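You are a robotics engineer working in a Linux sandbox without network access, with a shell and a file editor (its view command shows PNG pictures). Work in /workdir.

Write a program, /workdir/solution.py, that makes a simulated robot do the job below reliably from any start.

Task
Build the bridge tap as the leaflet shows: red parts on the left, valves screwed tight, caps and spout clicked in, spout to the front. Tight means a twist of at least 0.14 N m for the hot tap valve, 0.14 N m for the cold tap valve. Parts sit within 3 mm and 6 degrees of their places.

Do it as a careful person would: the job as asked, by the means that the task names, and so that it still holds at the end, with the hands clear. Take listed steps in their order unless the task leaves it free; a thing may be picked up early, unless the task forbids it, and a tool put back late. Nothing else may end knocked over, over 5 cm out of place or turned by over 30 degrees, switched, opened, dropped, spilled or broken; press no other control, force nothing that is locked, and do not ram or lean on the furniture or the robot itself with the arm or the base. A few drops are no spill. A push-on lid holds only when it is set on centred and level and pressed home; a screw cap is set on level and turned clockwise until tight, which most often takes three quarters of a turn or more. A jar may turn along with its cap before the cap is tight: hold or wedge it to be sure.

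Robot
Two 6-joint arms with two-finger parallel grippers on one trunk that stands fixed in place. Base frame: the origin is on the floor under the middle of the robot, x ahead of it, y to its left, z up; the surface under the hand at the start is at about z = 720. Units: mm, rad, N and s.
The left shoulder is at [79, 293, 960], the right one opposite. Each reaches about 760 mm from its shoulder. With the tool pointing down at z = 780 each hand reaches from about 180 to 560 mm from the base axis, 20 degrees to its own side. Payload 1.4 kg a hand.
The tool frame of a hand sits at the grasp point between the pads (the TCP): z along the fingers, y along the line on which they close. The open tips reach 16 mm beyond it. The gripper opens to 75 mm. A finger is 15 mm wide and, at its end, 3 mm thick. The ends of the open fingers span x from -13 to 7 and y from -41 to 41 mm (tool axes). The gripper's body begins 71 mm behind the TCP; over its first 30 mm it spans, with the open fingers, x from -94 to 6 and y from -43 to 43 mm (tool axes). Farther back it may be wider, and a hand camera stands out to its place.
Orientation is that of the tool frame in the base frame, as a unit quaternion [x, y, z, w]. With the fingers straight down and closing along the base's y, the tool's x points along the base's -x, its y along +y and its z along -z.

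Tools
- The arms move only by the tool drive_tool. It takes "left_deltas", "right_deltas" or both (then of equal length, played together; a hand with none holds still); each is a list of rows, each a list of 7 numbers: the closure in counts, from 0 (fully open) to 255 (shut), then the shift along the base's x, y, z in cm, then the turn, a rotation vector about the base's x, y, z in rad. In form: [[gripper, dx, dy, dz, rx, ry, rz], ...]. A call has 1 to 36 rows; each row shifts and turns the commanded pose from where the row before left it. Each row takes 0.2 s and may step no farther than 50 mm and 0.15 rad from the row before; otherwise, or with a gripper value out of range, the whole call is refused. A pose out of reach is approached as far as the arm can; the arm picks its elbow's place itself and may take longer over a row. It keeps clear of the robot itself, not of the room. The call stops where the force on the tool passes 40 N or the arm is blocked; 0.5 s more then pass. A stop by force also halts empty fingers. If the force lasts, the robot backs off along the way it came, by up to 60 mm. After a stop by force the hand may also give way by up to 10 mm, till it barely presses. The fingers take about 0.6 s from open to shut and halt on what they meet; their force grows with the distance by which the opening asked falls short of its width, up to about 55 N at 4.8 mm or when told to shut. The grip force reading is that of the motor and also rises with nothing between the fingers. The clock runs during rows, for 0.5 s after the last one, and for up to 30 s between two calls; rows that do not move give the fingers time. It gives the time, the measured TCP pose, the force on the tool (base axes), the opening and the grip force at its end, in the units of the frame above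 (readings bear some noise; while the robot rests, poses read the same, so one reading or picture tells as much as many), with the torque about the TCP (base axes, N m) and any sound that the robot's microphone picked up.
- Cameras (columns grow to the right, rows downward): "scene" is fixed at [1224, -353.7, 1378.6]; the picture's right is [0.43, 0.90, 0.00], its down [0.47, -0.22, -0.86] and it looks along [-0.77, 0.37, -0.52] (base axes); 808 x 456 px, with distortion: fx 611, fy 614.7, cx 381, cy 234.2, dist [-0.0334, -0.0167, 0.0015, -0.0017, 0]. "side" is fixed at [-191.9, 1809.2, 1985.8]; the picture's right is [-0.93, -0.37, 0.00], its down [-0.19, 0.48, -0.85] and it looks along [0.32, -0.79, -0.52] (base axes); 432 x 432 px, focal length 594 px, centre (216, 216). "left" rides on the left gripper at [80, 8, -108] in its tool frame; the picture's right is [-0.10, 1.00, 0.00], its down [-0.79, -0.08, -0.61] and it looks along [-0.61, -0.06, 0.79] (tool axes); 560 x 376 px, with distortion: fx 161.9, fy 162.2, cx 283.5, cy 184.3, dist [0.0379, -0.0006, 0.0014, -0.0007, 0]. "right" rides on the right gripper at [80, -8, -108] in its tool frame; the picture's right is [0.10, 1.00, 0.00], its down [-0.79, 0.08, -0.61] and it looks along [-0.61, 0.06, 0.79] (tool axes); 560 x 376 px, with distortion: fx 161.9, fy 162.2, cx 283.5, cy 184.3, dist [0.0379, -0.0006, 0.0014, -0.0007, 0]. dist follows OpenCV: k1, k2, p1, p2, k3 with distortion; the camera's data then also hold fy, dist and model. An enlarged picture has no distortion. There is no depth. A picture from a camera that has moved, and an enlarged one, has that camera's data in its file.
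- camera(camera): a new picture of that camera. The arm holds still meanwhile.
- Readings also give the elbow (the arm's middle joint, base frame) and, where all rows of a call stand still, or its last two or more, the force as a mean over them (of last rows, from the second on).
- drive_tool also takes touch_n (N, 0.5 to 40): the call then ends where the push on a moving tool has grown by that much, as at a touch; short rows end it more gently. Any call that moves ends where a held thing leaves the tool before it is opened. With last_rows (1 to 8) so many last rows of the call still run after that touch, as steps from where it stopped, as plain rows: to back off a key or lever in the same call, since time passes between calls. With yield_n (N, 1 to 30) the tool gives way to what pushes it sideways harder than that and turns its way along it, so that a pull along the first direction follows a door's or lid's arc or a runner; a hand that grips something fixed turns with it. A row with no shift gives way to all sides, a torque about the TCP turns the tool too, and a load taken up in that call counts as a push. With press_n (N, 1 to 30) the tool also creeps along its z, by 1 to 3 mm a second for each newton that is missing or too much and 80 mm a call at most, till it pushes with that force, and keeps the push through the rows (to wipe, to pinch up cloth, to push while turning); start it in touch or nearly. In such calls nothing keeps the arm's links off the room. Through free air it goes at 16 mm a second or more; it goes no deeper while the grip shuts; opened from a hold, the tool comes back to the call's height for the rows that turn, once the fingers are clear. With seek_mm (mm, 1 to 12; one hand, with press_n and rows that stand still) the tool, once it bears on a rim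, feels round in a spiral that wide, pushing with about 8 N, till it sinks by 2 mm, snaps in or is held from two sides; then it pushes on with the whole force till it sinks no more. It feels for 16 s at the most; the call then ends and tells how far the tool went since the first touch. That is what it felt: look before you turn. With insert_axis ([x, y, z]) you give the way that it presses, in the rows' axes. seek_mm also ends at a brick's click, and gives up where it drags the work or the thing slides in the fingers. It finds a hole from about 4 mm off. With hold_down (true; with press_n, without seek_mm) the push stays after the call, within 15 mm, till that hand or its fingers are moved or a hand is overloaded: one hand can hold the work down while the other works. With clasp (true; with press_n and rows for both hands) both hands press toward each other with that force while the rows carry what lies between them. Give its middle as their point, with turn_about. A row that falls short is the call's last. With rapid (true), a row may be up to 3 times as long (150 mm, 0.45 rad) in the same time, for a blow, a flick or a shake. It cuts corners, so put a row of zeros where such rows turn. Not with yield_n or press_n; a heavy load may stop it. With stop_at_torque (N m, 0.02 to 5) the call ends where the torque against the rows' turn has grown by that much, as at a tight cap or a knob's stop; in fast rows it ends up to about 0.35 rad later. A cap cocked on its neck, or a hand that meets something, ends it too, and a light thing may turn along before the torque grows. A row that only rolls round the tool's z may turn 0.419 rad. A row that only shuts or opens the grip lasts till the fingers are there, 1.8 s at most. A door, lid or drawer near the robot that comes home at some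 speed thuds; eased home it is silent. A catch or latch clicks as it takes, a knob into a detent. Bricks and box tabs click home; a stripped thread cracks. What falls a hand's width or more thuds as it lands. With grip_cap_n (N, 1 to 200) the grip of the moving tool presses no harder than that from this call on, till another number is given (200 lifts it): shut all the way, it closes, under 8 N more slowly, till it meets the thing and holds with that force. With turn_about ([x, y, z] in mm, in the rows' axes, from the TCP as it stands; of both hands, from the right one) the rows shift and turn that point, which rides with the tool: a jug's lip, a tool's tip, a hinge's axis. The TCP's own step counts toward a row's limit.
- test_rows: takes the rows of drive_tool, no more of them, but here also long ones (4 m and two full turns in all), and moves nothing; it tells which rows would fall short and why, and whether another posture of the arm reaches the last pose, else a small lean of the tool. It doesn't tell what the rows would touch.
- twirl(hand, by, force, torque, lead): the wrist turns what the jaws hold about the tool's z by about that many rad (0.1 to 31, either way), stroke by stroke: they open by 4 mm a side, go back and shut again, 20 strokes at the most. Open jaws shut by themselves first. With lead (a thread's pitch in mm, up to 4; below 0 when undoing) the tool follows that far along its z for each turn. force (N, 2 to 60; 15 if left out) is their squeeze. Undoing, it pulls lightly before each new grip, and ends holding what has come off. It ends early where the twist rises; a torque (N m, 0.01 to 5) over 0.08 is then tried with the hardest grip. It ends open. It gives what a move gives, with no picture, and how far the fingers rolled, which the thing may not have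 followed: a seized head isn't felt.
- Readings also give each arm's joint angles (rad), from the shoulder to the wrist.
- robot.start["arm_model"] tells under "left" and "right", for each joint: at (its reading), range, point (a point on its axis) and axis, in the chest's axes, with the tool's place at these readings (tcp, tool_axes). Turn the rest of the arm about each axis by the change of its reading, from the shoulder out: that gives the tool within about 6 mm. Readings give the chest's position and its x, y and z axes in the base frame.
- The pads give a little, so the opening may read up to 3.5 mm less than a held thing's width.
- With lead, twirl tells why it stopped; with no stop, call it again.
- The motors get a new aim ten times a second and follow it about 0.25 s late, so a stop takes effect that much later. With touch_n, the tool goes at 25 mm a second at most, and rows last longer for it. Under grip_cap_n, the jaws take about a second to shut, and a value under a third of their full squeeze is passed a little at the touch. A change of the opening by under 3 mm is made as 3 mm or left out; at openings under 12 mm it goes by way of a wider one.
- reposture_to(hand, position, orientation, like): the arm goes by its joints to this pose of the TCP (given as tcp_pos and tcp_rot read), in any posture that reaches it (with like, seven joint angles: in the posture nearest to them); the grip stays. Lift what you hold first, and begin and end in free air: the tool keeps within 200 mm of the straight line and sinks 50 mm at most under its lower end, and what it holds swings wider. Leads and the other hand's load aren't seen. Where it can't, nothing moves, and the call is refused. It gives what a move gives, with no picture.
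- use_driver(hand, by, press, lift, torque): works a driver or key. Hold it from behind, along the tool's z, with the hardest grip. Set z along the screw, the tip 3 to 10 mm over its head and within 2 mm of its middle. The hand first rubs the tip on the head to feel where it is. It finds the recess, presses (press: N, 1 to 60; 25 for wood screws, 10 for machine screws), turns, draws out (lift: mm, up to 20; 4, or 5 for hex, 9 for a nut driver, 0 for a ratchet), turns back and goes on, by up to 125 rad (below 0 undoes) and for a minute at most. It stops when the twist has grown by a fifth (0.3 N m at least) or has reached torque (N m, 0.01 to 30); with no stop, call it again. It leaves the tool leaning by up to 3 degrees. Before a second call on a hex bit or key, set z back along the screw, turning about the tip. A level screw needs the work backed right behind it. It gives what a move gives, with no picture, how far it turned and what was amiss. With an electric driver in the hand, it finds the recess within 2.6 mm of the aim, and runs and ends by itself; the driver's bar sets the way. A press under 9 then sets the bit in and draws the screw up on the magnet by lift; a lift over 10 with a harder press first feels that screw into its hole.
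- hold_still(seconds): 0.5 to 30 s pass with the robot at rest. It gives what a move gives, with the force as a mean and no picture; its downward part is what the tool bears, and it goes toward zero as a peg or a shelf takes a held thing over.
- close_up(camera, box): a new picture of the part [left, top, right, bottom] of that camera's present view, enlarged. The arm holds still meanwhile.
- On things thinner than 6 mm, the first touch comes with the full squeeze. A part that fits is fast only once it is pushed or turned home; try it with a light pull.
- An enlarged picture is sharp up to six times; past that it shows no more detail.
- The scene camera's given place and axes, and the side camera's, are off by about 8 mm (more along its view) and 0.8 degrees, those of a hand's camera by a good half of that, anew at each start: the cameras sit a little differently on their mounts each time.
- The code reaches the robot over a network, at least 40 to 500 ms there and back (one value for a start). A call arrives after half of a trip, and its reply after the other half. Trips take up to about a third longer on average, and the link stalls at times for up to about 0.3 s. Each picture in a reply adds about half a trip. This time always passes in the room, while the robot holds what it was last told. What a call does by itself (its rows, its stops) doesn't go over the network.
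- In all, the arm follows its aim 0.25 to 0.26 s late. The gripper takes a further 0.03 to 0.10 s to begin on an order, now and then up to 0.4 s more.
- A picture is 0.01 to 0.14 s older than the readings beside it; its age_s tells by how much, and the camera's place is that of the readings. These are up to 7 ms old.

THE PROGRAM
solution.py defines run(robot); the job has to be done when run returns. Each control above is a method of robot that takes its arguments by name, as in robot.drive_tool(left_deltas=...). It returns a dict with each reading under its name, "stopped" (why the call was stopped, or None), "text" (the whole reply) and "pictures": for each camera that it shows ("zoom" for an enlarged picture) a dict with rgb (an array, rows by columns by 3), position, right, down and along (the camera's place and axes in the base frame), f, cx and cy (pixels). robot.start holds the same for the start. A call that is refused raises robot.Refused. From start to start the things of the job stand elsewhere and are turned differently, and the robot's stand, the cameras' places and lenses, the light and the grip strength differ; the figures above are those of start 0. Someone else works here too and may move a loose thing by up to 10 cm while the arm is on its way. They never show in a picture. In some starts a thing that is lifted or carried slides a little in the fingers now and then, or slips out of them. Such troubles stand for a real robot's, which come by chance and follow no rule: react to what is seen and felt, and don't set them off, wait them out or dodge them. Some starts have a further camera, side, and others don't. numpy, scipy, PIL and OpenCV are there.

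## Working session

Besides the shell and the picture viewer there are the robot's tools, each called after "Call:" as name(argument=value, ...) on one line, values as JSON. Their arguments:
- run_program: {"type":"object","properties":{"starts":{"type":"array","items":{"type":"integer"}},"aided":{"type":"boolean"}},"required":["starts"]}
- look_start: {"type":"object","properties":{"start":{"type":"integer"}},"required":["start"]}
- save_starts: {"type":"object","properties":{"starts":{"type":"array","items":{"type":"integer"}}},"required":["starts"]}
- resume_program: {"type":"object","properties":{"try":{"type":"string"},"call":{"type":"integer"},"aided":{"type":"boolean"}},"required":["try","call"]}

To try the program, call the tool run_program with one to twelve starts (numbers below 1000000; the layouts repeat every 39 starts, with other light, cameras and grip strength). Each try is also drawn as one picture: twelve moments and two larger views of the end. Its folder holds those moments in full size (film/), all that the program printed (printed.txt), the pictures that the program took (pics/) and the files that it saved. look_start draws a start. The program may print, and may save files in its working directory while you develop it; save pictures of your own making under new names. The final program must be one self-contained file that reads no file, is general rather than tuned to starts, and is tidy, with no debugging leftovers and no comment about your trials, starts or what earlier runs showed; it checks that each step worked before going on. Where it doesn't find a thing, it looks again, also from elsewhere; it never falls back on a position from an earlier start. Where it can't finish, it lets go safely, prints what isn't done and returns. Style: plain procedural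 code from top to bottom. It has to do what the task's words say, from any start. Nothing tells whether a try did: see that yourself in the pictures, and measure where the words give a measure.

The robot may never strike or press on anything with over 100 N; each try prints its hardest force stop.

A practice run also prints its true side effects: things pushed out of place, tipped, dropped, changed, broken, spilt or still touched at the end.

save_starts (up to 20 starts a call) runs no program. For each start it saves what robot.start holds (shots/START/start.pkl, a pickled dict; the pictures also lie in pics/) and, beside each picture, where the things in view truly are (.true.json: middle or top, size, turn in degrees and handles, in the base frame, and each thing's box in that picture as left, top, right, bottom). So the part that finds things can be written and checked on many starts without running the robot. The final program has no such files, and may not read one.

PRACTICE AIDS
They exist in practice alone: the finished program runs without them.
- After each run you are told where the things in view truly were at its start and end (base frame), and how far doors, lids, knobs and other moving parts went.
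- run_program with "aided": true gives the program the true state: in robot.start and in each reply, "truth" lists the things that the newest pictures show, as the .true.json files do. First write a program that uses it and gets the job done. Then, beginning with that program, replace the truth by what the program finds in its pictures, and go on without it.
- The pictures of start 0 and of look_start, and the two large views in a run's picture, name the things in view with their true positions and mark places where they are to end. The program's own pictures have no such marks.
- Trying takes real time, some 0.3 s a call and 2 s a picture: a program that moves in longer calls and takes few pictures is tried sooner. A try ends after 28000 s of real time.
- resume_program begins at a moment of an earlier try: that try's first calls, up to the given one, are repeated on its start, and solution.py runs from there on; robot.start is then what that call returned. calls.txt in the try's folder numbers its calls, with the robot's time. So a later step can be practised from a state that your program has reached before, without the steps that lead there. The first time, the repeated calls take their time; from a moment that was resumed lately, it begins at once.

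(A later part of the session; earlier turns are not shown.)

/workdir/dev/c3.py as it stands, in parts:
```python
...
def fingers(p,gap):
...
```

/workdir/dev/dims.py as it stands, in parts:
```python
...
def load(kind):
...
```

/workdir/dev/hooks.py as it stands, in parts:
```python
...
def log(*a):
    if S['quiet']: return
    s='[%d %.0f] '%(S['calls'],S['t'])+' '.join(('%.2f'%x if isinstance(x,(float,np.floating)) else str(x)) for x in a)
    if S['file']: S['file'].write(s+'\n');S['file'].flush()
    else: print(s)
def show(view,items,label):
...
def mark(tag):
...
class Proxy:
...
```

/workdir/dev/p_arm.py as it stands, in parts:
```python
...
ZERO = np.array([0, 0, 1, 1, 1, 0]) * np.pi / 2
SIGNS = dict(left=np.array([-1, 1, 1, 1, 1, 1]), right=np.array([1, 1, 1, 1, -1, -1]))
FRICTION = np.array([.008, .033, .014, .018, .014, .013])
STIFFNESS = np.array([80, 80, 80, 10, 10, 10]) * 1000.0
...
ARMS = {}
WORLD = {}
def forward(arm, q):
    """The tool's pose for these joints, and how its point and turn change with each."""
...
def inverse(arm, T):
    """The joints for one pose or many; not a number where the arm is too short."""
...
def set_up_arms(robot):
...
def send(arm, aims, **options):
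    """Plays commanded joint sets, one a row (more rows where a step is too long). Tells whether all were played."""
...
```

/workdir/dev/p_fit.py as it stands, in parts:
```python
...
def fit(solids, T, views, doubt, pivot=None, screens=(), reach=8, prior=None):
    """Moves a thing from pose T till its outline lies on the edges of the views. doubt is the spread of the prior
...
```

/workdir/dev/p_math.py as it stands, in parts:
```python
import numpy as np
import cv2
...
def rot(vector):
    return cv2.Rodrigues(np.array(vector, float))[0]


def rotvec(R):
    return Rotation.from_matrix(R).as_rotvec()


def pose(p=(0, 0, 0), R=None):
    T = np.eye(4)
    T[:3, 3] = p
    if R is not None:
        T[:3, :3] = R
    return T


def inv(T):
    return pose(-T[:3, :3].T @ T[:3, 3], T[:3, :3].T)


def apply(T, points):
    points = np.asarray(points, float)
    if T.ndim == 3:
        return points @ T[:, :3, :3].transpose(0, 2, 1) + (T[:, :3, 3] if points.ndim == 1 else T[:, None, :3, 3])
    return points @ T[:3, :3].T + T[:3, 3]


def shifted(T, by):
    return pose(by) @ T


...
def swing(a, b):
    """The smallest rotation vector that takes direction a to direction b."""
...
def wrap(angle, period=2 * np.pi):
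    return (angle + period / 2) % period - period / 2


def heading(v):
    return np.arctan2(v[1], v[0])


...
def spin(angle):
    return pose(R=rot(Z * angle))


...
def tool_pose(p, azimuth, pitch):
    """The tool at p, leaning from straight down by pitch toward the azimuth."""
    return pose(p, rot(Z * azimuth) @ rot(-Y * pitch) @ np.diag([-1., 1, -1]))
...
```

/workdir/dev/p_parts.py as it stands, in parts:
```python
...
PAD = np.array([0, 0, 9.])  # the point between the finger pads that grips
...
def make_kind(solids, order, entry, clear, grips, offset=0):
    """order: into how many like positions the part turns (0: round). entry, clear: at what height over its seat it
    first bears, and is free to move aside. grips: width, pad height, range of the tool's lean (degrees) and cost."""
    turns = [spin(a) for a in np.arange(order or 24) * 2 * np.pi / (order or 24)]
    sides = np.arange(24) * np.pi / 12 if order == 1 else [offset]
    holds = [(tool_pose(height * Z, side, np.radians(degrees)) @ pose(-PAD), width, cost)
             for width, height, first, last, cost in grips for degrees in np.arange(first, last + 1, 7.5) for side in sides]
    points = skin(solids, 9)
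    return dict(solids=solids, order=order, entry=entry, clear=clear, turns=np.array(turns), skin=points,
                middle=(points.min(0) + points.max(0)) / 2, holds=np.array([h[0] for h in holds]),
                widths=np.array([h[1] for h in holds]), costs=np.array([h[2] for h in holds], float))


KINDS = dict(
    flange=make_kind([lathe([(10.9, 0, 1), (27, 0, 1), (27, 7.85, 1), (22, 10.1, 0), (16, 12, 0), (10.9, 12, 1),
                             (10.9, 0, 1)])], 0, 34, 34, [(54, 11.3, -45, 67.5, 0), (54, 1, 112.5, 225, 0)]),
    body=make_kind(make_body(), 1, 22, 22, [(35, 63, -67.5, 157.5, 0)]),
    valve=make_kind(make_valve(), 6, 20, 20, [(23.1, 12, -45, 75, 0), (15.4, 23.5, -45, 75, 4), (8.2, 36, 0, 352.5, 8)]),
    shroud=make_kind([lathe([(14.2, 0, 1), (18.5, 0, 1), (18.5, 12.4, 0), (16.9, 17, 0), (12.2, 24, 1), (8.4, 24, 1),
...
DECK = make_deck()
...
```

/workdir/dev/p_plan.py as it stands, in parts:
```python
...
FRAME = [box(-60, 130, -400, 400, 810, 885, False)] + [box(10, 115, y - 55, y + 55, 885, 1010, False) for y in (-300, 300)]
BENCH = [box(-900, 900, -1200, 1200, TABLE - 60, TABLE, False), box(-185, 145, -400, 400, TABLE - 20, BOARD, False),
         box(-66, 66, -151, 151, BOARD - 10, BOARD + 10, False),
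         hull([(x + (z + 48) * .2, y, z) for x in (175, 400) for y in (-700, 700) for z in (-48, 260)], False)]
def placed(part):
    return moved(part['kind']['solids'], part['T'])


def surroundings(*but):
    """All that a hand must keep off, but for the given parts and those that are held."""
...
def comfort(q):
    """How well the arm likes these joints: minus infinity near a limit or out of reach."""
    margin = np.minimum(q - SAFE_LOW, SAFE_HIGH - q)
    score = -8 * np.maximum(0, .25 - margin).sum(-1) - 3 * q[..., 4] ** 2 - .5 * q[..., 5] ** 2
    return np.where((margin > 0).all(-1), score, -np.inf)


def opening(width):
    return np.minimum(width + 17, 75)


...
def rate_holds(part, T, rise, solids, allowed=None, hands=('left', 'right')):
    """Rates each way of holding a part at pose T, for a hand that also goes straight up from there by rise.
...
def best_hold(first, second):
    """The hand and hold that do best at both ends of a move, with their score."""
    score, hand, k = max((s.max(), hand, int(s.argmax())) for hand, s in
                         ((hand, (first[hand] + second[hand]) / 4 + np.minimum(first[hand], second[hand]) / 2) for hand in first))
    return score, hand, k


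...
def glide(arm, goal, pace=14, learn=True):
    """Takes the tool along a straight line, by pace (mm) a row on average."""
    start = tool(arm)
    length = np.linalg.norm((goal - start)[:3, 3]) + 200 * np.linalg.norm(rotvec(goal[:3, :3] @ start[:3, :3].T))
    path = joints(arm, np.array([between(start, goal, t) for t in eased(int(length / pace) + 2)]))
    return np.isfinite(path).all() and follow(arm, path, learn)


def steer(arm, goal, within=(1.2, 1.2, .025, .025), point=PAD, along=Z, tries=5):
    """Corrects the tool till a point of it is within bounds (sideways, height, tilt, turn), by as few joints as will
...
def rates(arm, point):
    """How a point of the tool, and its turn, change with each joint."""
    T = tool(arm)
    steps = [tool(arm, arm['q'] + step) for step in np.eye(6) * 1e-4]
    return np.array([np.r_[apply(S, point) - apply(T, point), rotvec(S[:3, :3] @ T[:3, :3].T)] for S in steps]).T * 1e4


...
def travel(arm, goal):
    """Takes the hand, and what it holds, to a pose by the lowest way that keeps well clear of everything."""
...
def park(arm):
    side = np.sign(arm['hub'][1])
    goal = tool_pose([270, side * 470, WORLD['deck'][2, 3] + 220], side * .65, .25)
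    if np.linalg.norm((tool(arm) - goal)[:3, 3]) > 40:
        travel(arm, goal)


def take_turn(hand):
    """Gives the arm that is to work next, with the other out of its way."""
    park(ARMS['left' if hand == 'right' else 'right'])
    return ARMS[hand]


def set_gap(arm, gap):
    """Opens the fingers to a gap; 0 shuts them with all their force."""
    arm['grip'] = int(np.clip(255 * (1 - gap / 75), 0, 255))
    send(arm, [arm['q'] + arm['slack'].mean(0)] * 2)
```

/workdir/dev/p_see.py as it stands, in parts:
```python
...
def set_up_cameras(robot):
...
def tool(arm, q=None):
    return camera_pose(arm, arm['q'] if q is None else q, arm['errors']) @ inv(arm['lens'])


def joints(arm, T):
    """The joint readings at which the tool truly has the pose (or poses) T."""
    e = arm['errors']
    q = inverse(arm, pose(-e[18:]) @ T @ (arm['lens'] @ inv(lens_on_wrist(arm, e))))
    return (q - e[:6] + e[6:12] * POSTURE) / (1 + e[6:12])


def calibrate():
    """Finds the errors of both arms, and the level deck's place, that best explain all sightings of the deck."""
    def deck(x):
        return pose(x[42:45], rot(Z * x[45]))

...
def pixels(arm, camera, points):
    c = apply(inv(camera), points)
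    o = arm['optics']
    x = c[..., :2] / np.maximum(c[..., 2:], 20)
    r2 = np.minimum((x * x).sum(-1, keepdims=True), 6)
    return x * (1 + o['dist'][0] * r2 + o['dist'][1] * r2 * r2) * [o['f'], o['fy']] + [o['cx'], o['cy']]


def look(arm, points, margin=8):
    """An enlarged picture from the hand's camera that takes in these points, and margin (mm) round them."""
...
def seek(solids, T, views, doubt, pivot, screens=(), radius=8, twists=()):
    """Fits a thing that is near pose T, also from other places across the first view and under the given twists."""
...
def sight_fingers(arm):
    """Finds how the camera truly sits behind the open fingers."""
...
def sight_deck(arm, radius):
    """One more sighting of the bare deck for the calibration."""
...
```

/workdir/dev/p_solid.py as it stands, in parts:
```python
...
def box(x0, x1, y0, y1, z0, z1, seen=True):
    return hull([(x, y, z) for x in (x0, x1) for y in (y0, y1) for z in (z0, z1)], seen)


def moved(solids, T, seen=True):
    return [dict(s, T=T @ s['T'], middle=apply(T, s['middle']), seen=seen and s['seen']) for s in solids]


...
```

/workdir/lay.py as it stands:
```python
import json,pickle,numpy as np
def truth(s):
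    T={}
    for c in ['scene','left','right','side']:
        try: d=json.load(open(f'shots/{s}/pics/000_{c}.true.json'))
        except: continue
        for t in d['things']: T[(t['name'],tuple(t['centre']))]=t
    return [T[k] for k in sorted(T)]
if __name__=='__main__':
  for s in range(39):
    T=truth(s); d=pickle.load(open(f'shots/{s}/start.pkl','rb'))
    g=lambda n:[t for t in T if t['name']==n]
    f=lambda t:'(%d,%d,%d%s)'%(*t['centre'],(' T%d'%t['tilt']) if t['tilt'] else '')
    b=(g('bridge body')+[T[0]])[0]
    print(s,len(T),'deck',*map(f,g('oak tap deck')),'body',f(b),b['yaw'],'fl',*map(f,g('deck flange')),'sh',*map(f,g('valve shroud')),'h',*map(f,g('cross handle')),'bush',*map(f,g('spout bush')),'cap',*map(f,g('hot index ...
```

```bash
cd /workdir/dev; cat > p_hold.py <<'E'
from p_plan import *

# ---------------------------------------------------------------- picking up

RISE = 50


def is_level(T):
    return abs(T[2, 2]) > .9988


def sight_part(arm, part, radius=10):
    """Looks at a loose part from where the hand is, and corrects its pose. Tells whether it is there."""
    kind, T = part['kind'], part['T']
    view = look(arm, apply(T, kind['skin']), radius + 4)
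    tilt = .006 if is_level(T) else .08
    twists = [Z * a for a in (-.12, .12)] if kind['order'] else []
    screens = view['hand'] + surroundings(part)[len(FRAME) + len(BENCH):]
    T, share = seek(kind['solids'], T, [view], [5, 5, 4, tilt, tilt, .1], kind['middle'], screens, radius, twists)
    show(view, [(kind['solids'], T)], '%s %.2f %s' % (part['name'], share, apply(T, kind['middle']) - apply(part['T'], kind['middle'])))  # dev
    if share > .42:
        part['T'] = T
    return share > .42


def holding(arm):
    return abs(arm['gap'] - arm['width'] + 1) < 4.5


def pick(arm, part, goal, width):
    """Takes a part with the tool at about this pose, and lifts it. Tells whether the hand has it."""
    grasp = inv(part['T']) @ goal
    arm['grip'] = int(255 * (1 - opening(width) / 75))
    travel(arm, shifted(goal, RISE * Z))
    if not sight_part(arm, part):
        return False
    goal = part['T'] @ grasp
    glide(arm, shifted(goal, 22 * Z))
    steer(arm, shifted(goal, 22 * Z), (2, 4, .025, .04))
    glide(arm, shifted(goal, Z), 6, learn=False)
    steer(arm, goal, (1.2, 1, .025, .04))
    held = inv(tool(arm)) @ part['T']
    set_gap(arm, 0)
    arm['width'] = width
    log('gripped', part['name'], arm['gap'], width)  # dev
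    if holding(arm):
        arm['part'], arm['held'] = part, shifted(held, -Y * apply(held, apply(grasp, PAD))[1])
    else:
        set_gap(arm, opening(width))
    glide(arm, shifted(tool(arm), RISE * Z), 8, learn=False)
    if arm['part'] and not holding(arm):
        arm['part'] = None
    return arm['part'] is not None


def sight_held(arm, view, screens, doubt):
    """Corrects the pose of the part in the hand. Gives the share of its outline that was found."""
    kind, held = arm['part']['kind'], arm['held']
    back = inv(view['tool'])
    own, screens = dict(view, T=back @ view['T']), moved(view['hand'] + screens, back)
    pivot = apply(inv(held), PAD)
    held, share, _ = fit(kind['solids'], held, [own], doubt, pivot, screens, 12)
    if share < .5:
        other, better = seek(kind['solids'], held, [own], [3, 1, 3, .03, .15, .03], pivot, screens, 12,
                             [Y * a for a in (-.45, -.3, -.15, .15, .3, .45)])
        if better > share + .06:
            held, share = other, better
    arm['held'] = held
    return share


def let_go(arm, way=Z, by=RISE):
    """Opens the fingers and draws the hand back."""
    part = arm['part']
    part['T'] = tool(arm) @ arm['held']
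    set_gap(arm, opening(arm['width']))
    arm['part'] = None
    glide(arm, shifted(tool(arm), by * way), 8, learn=False)


# ---------------------------------------------------------------- putting in place

def seat_of(part):
    return (part['base']['T'] if part['base'] else WORLD['deck']) @ part['seat']


def nearest_like(kind, seat, T):
    """Of the poses that come to the same as the seat, the one nearest to T."""
    own = inv(seat) @ T
    angle = heading((rot(swing(own[:3, 2], Z)) @ own[:3, :3])[:, 0])
    return seat @ spin(angle - wrap(angle, 2 * np.pi / kind['order']) if kind['order'] in (1, 4) else angle)


def built():
    """The deck and all that is seated on it."""
    return moved(DECK, WORLD['deck']) + [s for part in WORLD['parts'] if part['seated'] for s in placed(part)]


def sight_seat(arm, part, seat, doubt):
    """One picture of the held part and the work under it. Corrects the part's pose in the hand; gives the seat's."""
    kind = part['kind']
    near = kind['skin'][kind['skin'][:, 2] < 72]
    view = look(arm, np.r_[apply(tool(arm) @ arm['held'], near), apply(shifted(seat, -12 * Z), near)], 6)
    work = moved(built(), inv(seat_of(part)))
    loose = [s for other in WORLD['parts'] if not other['seated'] and other is not part for s in placed(other)]
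    held = sight_held(arm, view, moved(work, seat), [1.5, .5, 1.5, .015, .03, .015])
    screens = view['hand'] + loose + moved(kind['solids'], view['tool'] @ arm['held'])
    T, share = seek(work, seat, [view], [doubt] * 3 + [.004] * 3, np.zeros(3), screens, 2 * doubt)
    show(dict(view, hand=view['hand']), [(work, T), (kind['solids'], view['tool'] @ arm['held'])], 'seat %.2f %s held %.2f %s' % (share, (T - seat)[:3, 3].round(1), held, arm['held'][:3, 3].round(1)))  # dev
    return T


def sinking(arm, point):
    """The way that a point of the tool goes, for each mm down, when the shoulder alone gives way."""
    way = rates(arm, point)[:3, 1]
    return way / -way[2]


def line_up(arm, part, seat):
    """Brings the held part just over where it enters, guided by pictures. Gives the seat as last seen."""
    kind = part['kind']
    within = (.35, 2.2, .02, .005 if part['name'] == 'body' else .03 if kind['order'] in (1, 4) else .2)
    for attempt in range(6):
        seat = sight_seat(arm, part, seat, 1 if attempt else 4)
        now = tool(arm) @ arm['held']
        entry = shifted(nearest_like(kind, seat, now), kind['entry'] * seat[:3, 2])
        tip = apply(arm['held'], kind['tip'])
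        way = sinking(arm, tip)
        off = apply(now, kind['tip']) - apply(entry, kind['tip'])
        aside = np.linalg.norm(off + way * off[2])
        log('line up', attempt, 'off', off + way * off[2], off[2], 'tilt', rotvec(entry[:3, :3] @ now[:3, :3].T) * 57.3)  # dev
        goal = shifted(entry, -4.5 * way) @ inv(arm['held'])
        if off[2] > 12:
            steer(arm, shifted(goal, (off[2] - 4.5) * Z), (1.2, 4, .02, within[3] * 2), tip)
            glide(arm, shifted(goal, Z), 6)
        steer(arm, goal, within, tip, way, 7)
        if aside < 1 and off[2] < 9:
            break
    return seat


def height_over(arm, seat):
    return apply(inv(seat) @ tool(arm) @ arm['held'], np.zeros(3))[2]


def lean_on(arm, q, force, point):
    """Commands that hold joints q against a force (N) which a point of the tool puts on the work."""
    torque = rates(arm, point)[:3].T @ force
    return q + arm['slack'].mean(0) + torque / STIFFNESS + (arm['slack'][0] - arm['slack'][1]) / 2 * np.clip(torque / 150, -1, 1)


def enter(arm, part, seat):
    """Lowers the part into its seat's mouth by the shoulder alone. Tells whether it went in."""
    kind = part['kind']
    tip = apply(arm['held'], kind['tip'])
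    rate = -rates(arm, tip)[2, 1]
    q = arm['q'].copy()
    for extra in (0, 1, 3, 6):
        left = height_over(arm, seat) - (kind['entry'] - 4.5)
        log('enter', left, apply(inv(seat) @ tool(arm), tip))  # dev
        if left < 1.5:
            return True
        q[1] = arm['q'][1]
        aim = q + arm['slack'].mean(0)
        aim[3] += .3 * (arm['slack'][0, 3] - arm['slack'][1, 3])
        aims = [aim + np.eye(6)[1] * (arm['slack'][0, 1] - arm['slack'][:, 1].mean() + (left + extra) / rate * t) for t in (.3, .6, 1, 1)]
        send(arm, aims)
    return height_over(arm, seat) < kind['entry'] - 3


def lower(arm, part, seat, rest=0):
    """Takes the entered part down to rest (mm) over its seat. Gives how far over the seat it stays."""
    now = tool(arm) @ arm['held']
    goal = shifted(nearest_like(part['kind'], seat, now), rest * Z) @ inv(arm['held'])
    glide(arm, goal, 3.5, learn=False)
    for force in (2, 4):
        log('lower', height_over(arm, seat), (inv(seat) @ tool(arm) @ arm['held'])[:3, 3], arm['force'][:3])  # dev
        if height_over(arm, seat) < rest + .5:
            break
        send(arm, [lean_on(arm, joints(arm, goal), -force * Z, PAD)] * 3)
    log('lowered', height_over(arm, seat), (inv(seat) @ tool(arm) @ arm['held'])[:3, 3], arm['force'][:3])  # dev
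    return height_over(arm, seat)


def insert(arm, part, goal, rest=0):
    """Carries the held part over its seat and lowers it in. goal is about where the tool ends."""
    kind = part['kind']
    travel(arm, shifted(goal, (kind['clear'] + 16) * Z))
    if not holding(arm):
        return False
    seat = line_up(arm, part, seat_of(part))
    if not enter(arm, part, seat):
        return False
    part['seen'] = seat
    return lower(arm, part, seat, rest) < rest + 2.5
E
python3 - <<'E'
s=open('p_parts.py').read()
s=s.replace("middle=(points.min(0) + points.max(0)) / 2, holds","tip=points[:, 2].min() * Z, middle=(points.min(0) + points.max(0)) / 2, holds")
open('p_parts.py','w').write(s)
E
cat > p_start.py <<'E'
from p_hold import *

# ---------------------------------------------------------------- the first looks

def list_parts():
    """The parts in the leaflet's order, each with its seat on the deck or on the body."""
    def part(name, kind, base, y, z):
        return dict(name=name, kind=KINDS[kind], base=base, seat=pose([0, y, z]), T=None, seated=False)

    body = part('body', 'body', None, 0, 12)
    parts = [part('left flange', 'flange', None, 90, 0), part('right flange', 'flange', None, -90, 0), body]
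    for kind, z in (('valve', 70), ('shroud', 70), ('handle', 94), ('cap', 110)):
        parts += [part('hot ' + kind, kind, body, 90, z), part('cold ' + kind, kind, body, -90, z)]
    return parts + [part('bush', 'bush', body, 0, 52), part('spout', 'spout', body, 0, 63.5)]


def deck_viewpoints(arm, count):
    """Tool poses, as unlike in their joints as can be, from which the whole deck shows under the fingers."""
    D, side = WORLD['deck'], np.sign(arm['hub'][1])
    corners = apply(D, [(x, y, 0) for x in (-55, 55) for y in (-140, 140)])
    found = []
    for x, y, z, turn, pitch, roll in itertools.product((-230, -150, -70, 0), (-40, 60, 150, 240), (150, 220),
                                                        (-.4, 0, .4), (0, .35, .7), (-.35, .35)):
        p = apply(D, [x, side * y, z])
        T = tool_pose(p, (heading(D[:3, 3] - p + 100 * X) + heading(p - arm['hub'])) / 2 + turn, pitch) @ spin(roll)
        q, uv = joints(arm, T), pixels(arm, T @ arm['lens'], corners) / arm['size']
        if comfort(q) > -4 and (uv > .05).all() and (uv < [.95, .5]).all() and np.ptp(uv[:, 0]) > .2:
            found.append((q * [3, 2, 2, 1.5, 1, 1], T))
    spots = np.array([q for q, _ in found])
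    chosen = [np.linalg.norm(spots - spots.mean(0), axis=1).argmin()]
    while len(chosen) < count:
        chosen.append(np.linalg.norm(spots[:, None] - spots[chosen], axis=2).min(1).argmax())
    for k in range(1, count):
        chosen[k:] = sorted(chosen[k:], key=lambda i: np.linalg.norm(spots[i] - spots[chosen[k - 1]]))
    return [found[k][1] for k in chosen]


def learn_arms():
    """Calibrates each arm and its camera on the deck."""
    for hand in ARMS:
        arm = take_turn(hand)
        for goal in deck_viewpoints(arm, 7):
            travel(arm, goal)
            if sight_deck(arm, 18 if arm['sightings'] else 45) and len(arm['sightings']) in (1, 2, 4):
                calibrate()
        calibrate()
E
sed -i 's/^import numpy as np$/import itertools\n\nimport numpy as np/' p_math.py
cat > stub.py <<'E'
from p_start import *
import hooks
def truth_pose(kind,t):
    c=np.array(t['centre'],float);yaw=np.radians(t['yaw'])
    if kind=='spout': return pose(c+[59,107,0],rot([np.pi/2,0,0]))
    if kind=='valve': return pose(c-[0,0,14],rot([0,0,yaw+np.pi/2]))
    return pose(c-[0,0,t['size'][2]/2],rot([0,0,yaw+(np.pi/2 if kind=='body' else 0)]))
def survey_stub(truth):
    key={'flange':'deck flange','body':'bridge body','hot valve':'hot tap valve','cold valve':'cold tap valve','shroud':'valve shroud','handle':'cross handle','hot cap':'hot index cap','cold cap':'cold index cap','bush':'spout bush','spout':'swan neck spout'}
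    dk=np.array([t['centre'] for t in truth if 'oak' in t['name']][0])-[0,0,2];left=sorted(truth,key=lambda t:-t['centre'][1])
    for p in WORLD['parts']:
        kind=p['name'].split()[-1];n=key.get(p['name'],key.get(kind));t=[t for t in left if t['name']==n][0];left.remove(t)
        p['T']=WORLD['deck']@pose(-dk)@truth_pose(kind,t)
    P={p['name']:p for p in WORLD['parts']}
    WORLD['rests']=moved([box(-20,20,-50,50,-22,0,False)],pose((P['hot valve']['T']+P['cold valve']['T'])[:3,3]/2))+moved([box(-16,16,-22,-10,50,60,False),box(-145,20,-22,-10,138,148,False)],P['spout']['T'])
E
cat > ../solution.py <<'E'
import sys; sys.path.insert(0,'/workdir/dev')
from stub import *
def run(robot):
    robot=hooks.Proxy(robot)
    set_up_arms(robot);set_up_cameras(robot)
    truth=robot.start['truth']
    WORLD.update(deck=pose(np.array([t['centre'] for t in truth if 'oak' in t['name']][0])-[0,0,2]),parts=list_parts(),rests=[])
    survey_stub(truth)
    for arm in ARMS.values():
        park(arm);sight_fingers(arm)
    learn_arms();survey_stub(truth)
    for part in WORLD['parts'][:5]:
        mark(part['name'])
        solids=surroundings(part)
        s1,p1=rate_holds(part,part['T'],RISE,solids);s2,p2=rate_holds(part,seat_of(part),part['kind']['clear']+16,solids,s1)
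        score,hand,k=best_hold(s1,s2);log('plan',part['name'],score,hand,k,s1[hand][k],s2[hand][k])
        if score<-99: continue
        arm=take_turn(hand)
        if not pick(arm,part,p1[hand][k],part['kind']['widths'][k]): break
        ok=insert(arm,part,p2[hand][k],6 if 'valve' in part['name'] else 0);log('inserted',ok)
        mark('in '+part['name'])
        let_go(arm);part['seated']=True;part['T']=seat_of(part)
        sight_part(arm,part,4)
    mark('end')
E
cat > fake.py <<'E'
"""kinematic stand-in for the robot, to catch crashes"""
import sys,os,pickle,numpy as np,runpy
sys.path.insert(0,'/workdir');sys.path.insert(0,'/workdir/dev')
import lay
from p_arm import *
class Fake:
    class Refused(Exception): pass
    def __init__(s,n):
        os.chdir('/workdir');s.start=pickle.load(open('shots/%d/start.pkl'%n,'rb'));s.start['truth']=lay.truth(n);s.t=0;s.gap=dict(left=75,right=75)
        s.T={h:pose(s.start[h+'_tcp_pos'],Rotation.from_quat(s.start[h+'_tcp_rot']).as_matrix()) for h in s.gap}
        s.q={h:inverse(s.arm(h),s.T[h]) for h in s.gap}
        os.makedirs('/tmp/fake',exist_ok=True);os.chdir('/tmp/fake')
    def arm(s,h): return dict(hub=np.array([60,300 if h=='left' else -300,960.]))
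    def drive_tool(s,**o):
        for h in s.gap:
            for r in o.get(h+'_deltas',[]):
                s.T[h]=pose(s.T[h][:3,3]+np.array(r[1:4])*10,rot(r[4:])@s.T[h][:3,:3]);s.t+=.2
                c=inverse(s.arm(h),s.T[h])+[0,0,.008,0,0,0];s.q[h]=np.clip(s.q[h],c-FRICTION,c+FRICTION)
                s.gap[h]=75*(1-r[0]/255) if r[0]<255 else (s.gap[h]-17 if s.was[h]<255 else s.gap[h]);s.was[h]=r[0]
        s.t+=.8;r=dict(text='',stopped=None,time_s=s.t)
        for h in s.gap:
            q=s.q[h]*SIGNS[h]+ZERO;r[h+'_joint angles']=np.insert(q,2,0);r[h+'_tcp_pos']=forward(s.arm(h),s.q[h])[0][:3,3];r[h+'_finger_gap']=s.gap[h];r[h+'_contact_force']=[0,0,0];r[h+'_torque']=[0,0,0]
        return r
    was=dict(left=0,right=0)
    def close_up(s,camera,box):
        p=dict(s.start['pictures'][camera]);k=560/(box[2]-box[0]);p.update(f=p['f']*k,cx=(p['cx']-box[0])*k,cy=(p['cy']-box[1])*k,rgb=p['rgb']*0+100);s.t+=.3
        return dict(text='',stopped=None,time_s=s.t,pictures=dict(zoom=p))
if __name__=='__main__':
    import p_fit,p_see,p_hold
    ff=lambda solids,T,views,*a,**k:(p_fit.fit(solids,T,views,*a,**k)[0],.7,np.zeros(6))
    p_see.fit=p_hold.fit=ff
    p_see.slide=lambda *a,**k:[]
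    runpy.run_path('/workdir/solution.py')['run'](Fake(int(sys.argv[1])))
E
time python3 fake.py 3; grep -v "steer\|#" /tmp/fake/log.txt | cut -c1-150 | tail -50
```

```text
[86 221] plan hot valve 5.67 right 13 5.89 5.60
[86 221] travel right [ 647.86 -185.    827.48] rows 13 spare 2.05
[87 225] REPLY [''] []
[89 228] REPLY [''] []
[90 230] REPLY [''] []
[91 232] REPLY [''] []
[92 233] REPLY [''] []
[92 233] gripped hot valve 23.29 23.10
[93 236] REPLY [''] []
[93 236] travel right [556.43  93.82 903.48] rows 19 spare 2.00
[94 242] REPLY [''] []
[95 243] line up 0 off [-1.55 -0.51  0.  ] 15.42 tilt [-0.14  0.08  0.  ]
[96 245] REPLY [''] []
[97 246] REPLY [''] []
[98 246] line up 1 off [ 0.03 -0.22  0.  ] 5.39 tilt [0.09 0.05 0.  ]
[98 246] enter 9.89 [0.78 0.3  5.39]
[99 248] REPLY [''] []
[99 248] enter -0.20 [-0.69 -0.72 -4.7 ]
[100 250] REPLY [''] []
[100 250] lower 5.64 [-0.09  0.03  5.64] [0 0 0]
[100 250] lowered 5.64 [-0.09  0.03  5.64] [0 0 0]
[100 250] inserted True
[100 250] MARK in hot valve cpu 5
[101 252] REPLY [''] []
[102 255] REPLY [''] []
[103 255] MARK cold valve cpu 5
[103 255] plan cold valve 5.77 right 11 5.99 5.69
[103 255] travel right [ 649.52 -250.    829.14] rows 26 spare 1.99
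[104 262] REPLY [''] []
[106 264] REPLY [''] []
[107 266] REPLY [''] []
[108 267] REPLY [''] []
[108 267] gripped cold valve 23.29 23.10
[109 270] REPLY [''] []
[109 270] travel right [554.52 -80.   905.14] rows 25 spare 2.00
[110 277] REPLY [''] []
[111 277] line up 0 off [-2.35 -1.2   0.  ] 14.90 tilt [-0.03  0.01  0.  ]
[112 279] REPLY [''] []
[113 279] line up 1 off [-0.23 -0.13  0.  ] 5.44 tilt [-0.02  0.    0.  ]
[113 279] enter 9.94 [0.74 0.36 5.44]
[114 281] REPLY [''] []
[114 281] enter 0.03 [-1.1  -0.57 -4.46]
[115 283] REPLY [''] []
[115 283] lower 5.97 [-0.01 -0.02  5.97] [0 0 0]
[115 283] lowered 5.97 [-0.01 -0.02  5.97] [0 0 0]
[115 283] inserted True
[115 283] MARK in cold valve cpu 6
[116 285] REPLY [''] []
[117 288] REPLY [''] []
[118 288] MARK end cpu 6
real	0m4.874s
user	0m5.446s
sys	0m0.236s
```

```bash
cd /workdir; ls; wc -l dev/*.py; cat solution.py
```

```text
dev
lay.py
mont.py
pics
runs
shots
solution.py
start0
truth_all.txt
   72 dev/base0.py
   25 dev/c1.py
   48 dev/c2.py
   34 dev/c3.py
   20 dev/dbg.py
  110 dev/dims.py
   33 dev/fake.py
   46 dev/hooks.py
   26 dev/kin.py
  108 dev/p_arm.py
  117 dev/p_fit.py
  195 dev/p_hold.py
   86 dev/p_math.py
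  118 dev/p_parts.py
  193 dev/p_plan.py
  119 dev/p_see.py
  179 dev/p_solid.py
   46 dev/p_start.py
   21 dev/plot.py
   34 dev/refine.py
   15 dev/stub.py
   26 dev/t1.py
   24 dev/t2.py
   12 dev/t3.py
   10 dev/t4.py
 1717 total
import sys; sys.path.insert(0,'/workdir/dev')
from stub import *
def run(robot):
    robot=hooks.Proxy(robot)
    set_up_arms(robot);set_up_cameras(robot)
    truth=robot.start['truth']
    WORLD.update(deck=pose(np.array([t['centre'] for t in truth if 'oak' in t['name']][0])-[0,0,2]),parts=list_parts(),rests=[])
    survey_stub(truth)
    for arm in ARMS.values():
        park(arm);sight_fingers(arm)
    learn_arms();survey_stub(truth)
    for part in WORLD['parts'][:5]:
        mark(part['name'])
        solids=surroundings(part)
        s1,p1=rate_holds(part,part['T'],RISE,solids);s2,p2=rate_holds(part,seat_of(part),part['kind']['clear']+16,solids,s1)
        score,hand,k=best_hold(s1,s2);log('plan',part['name'],score,hand,k,s1[hand][k],s2[hand][k])
        if score<-99: continue
        arm=take_turn(hand)
        if not pick(arm,part,p1[hand][k],part['kind']['widths'][k]): break
        ok=insert(arm,part,p2[hand][k],6 if 'valve' in part['name'] else 0);log('inserted',ok)
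        mark('in '+part['name'])
        let_go(arm);part['seated']=True;part['T']=seat_of(part)
        sight_part(arm,part,4)
    mark('end')
```

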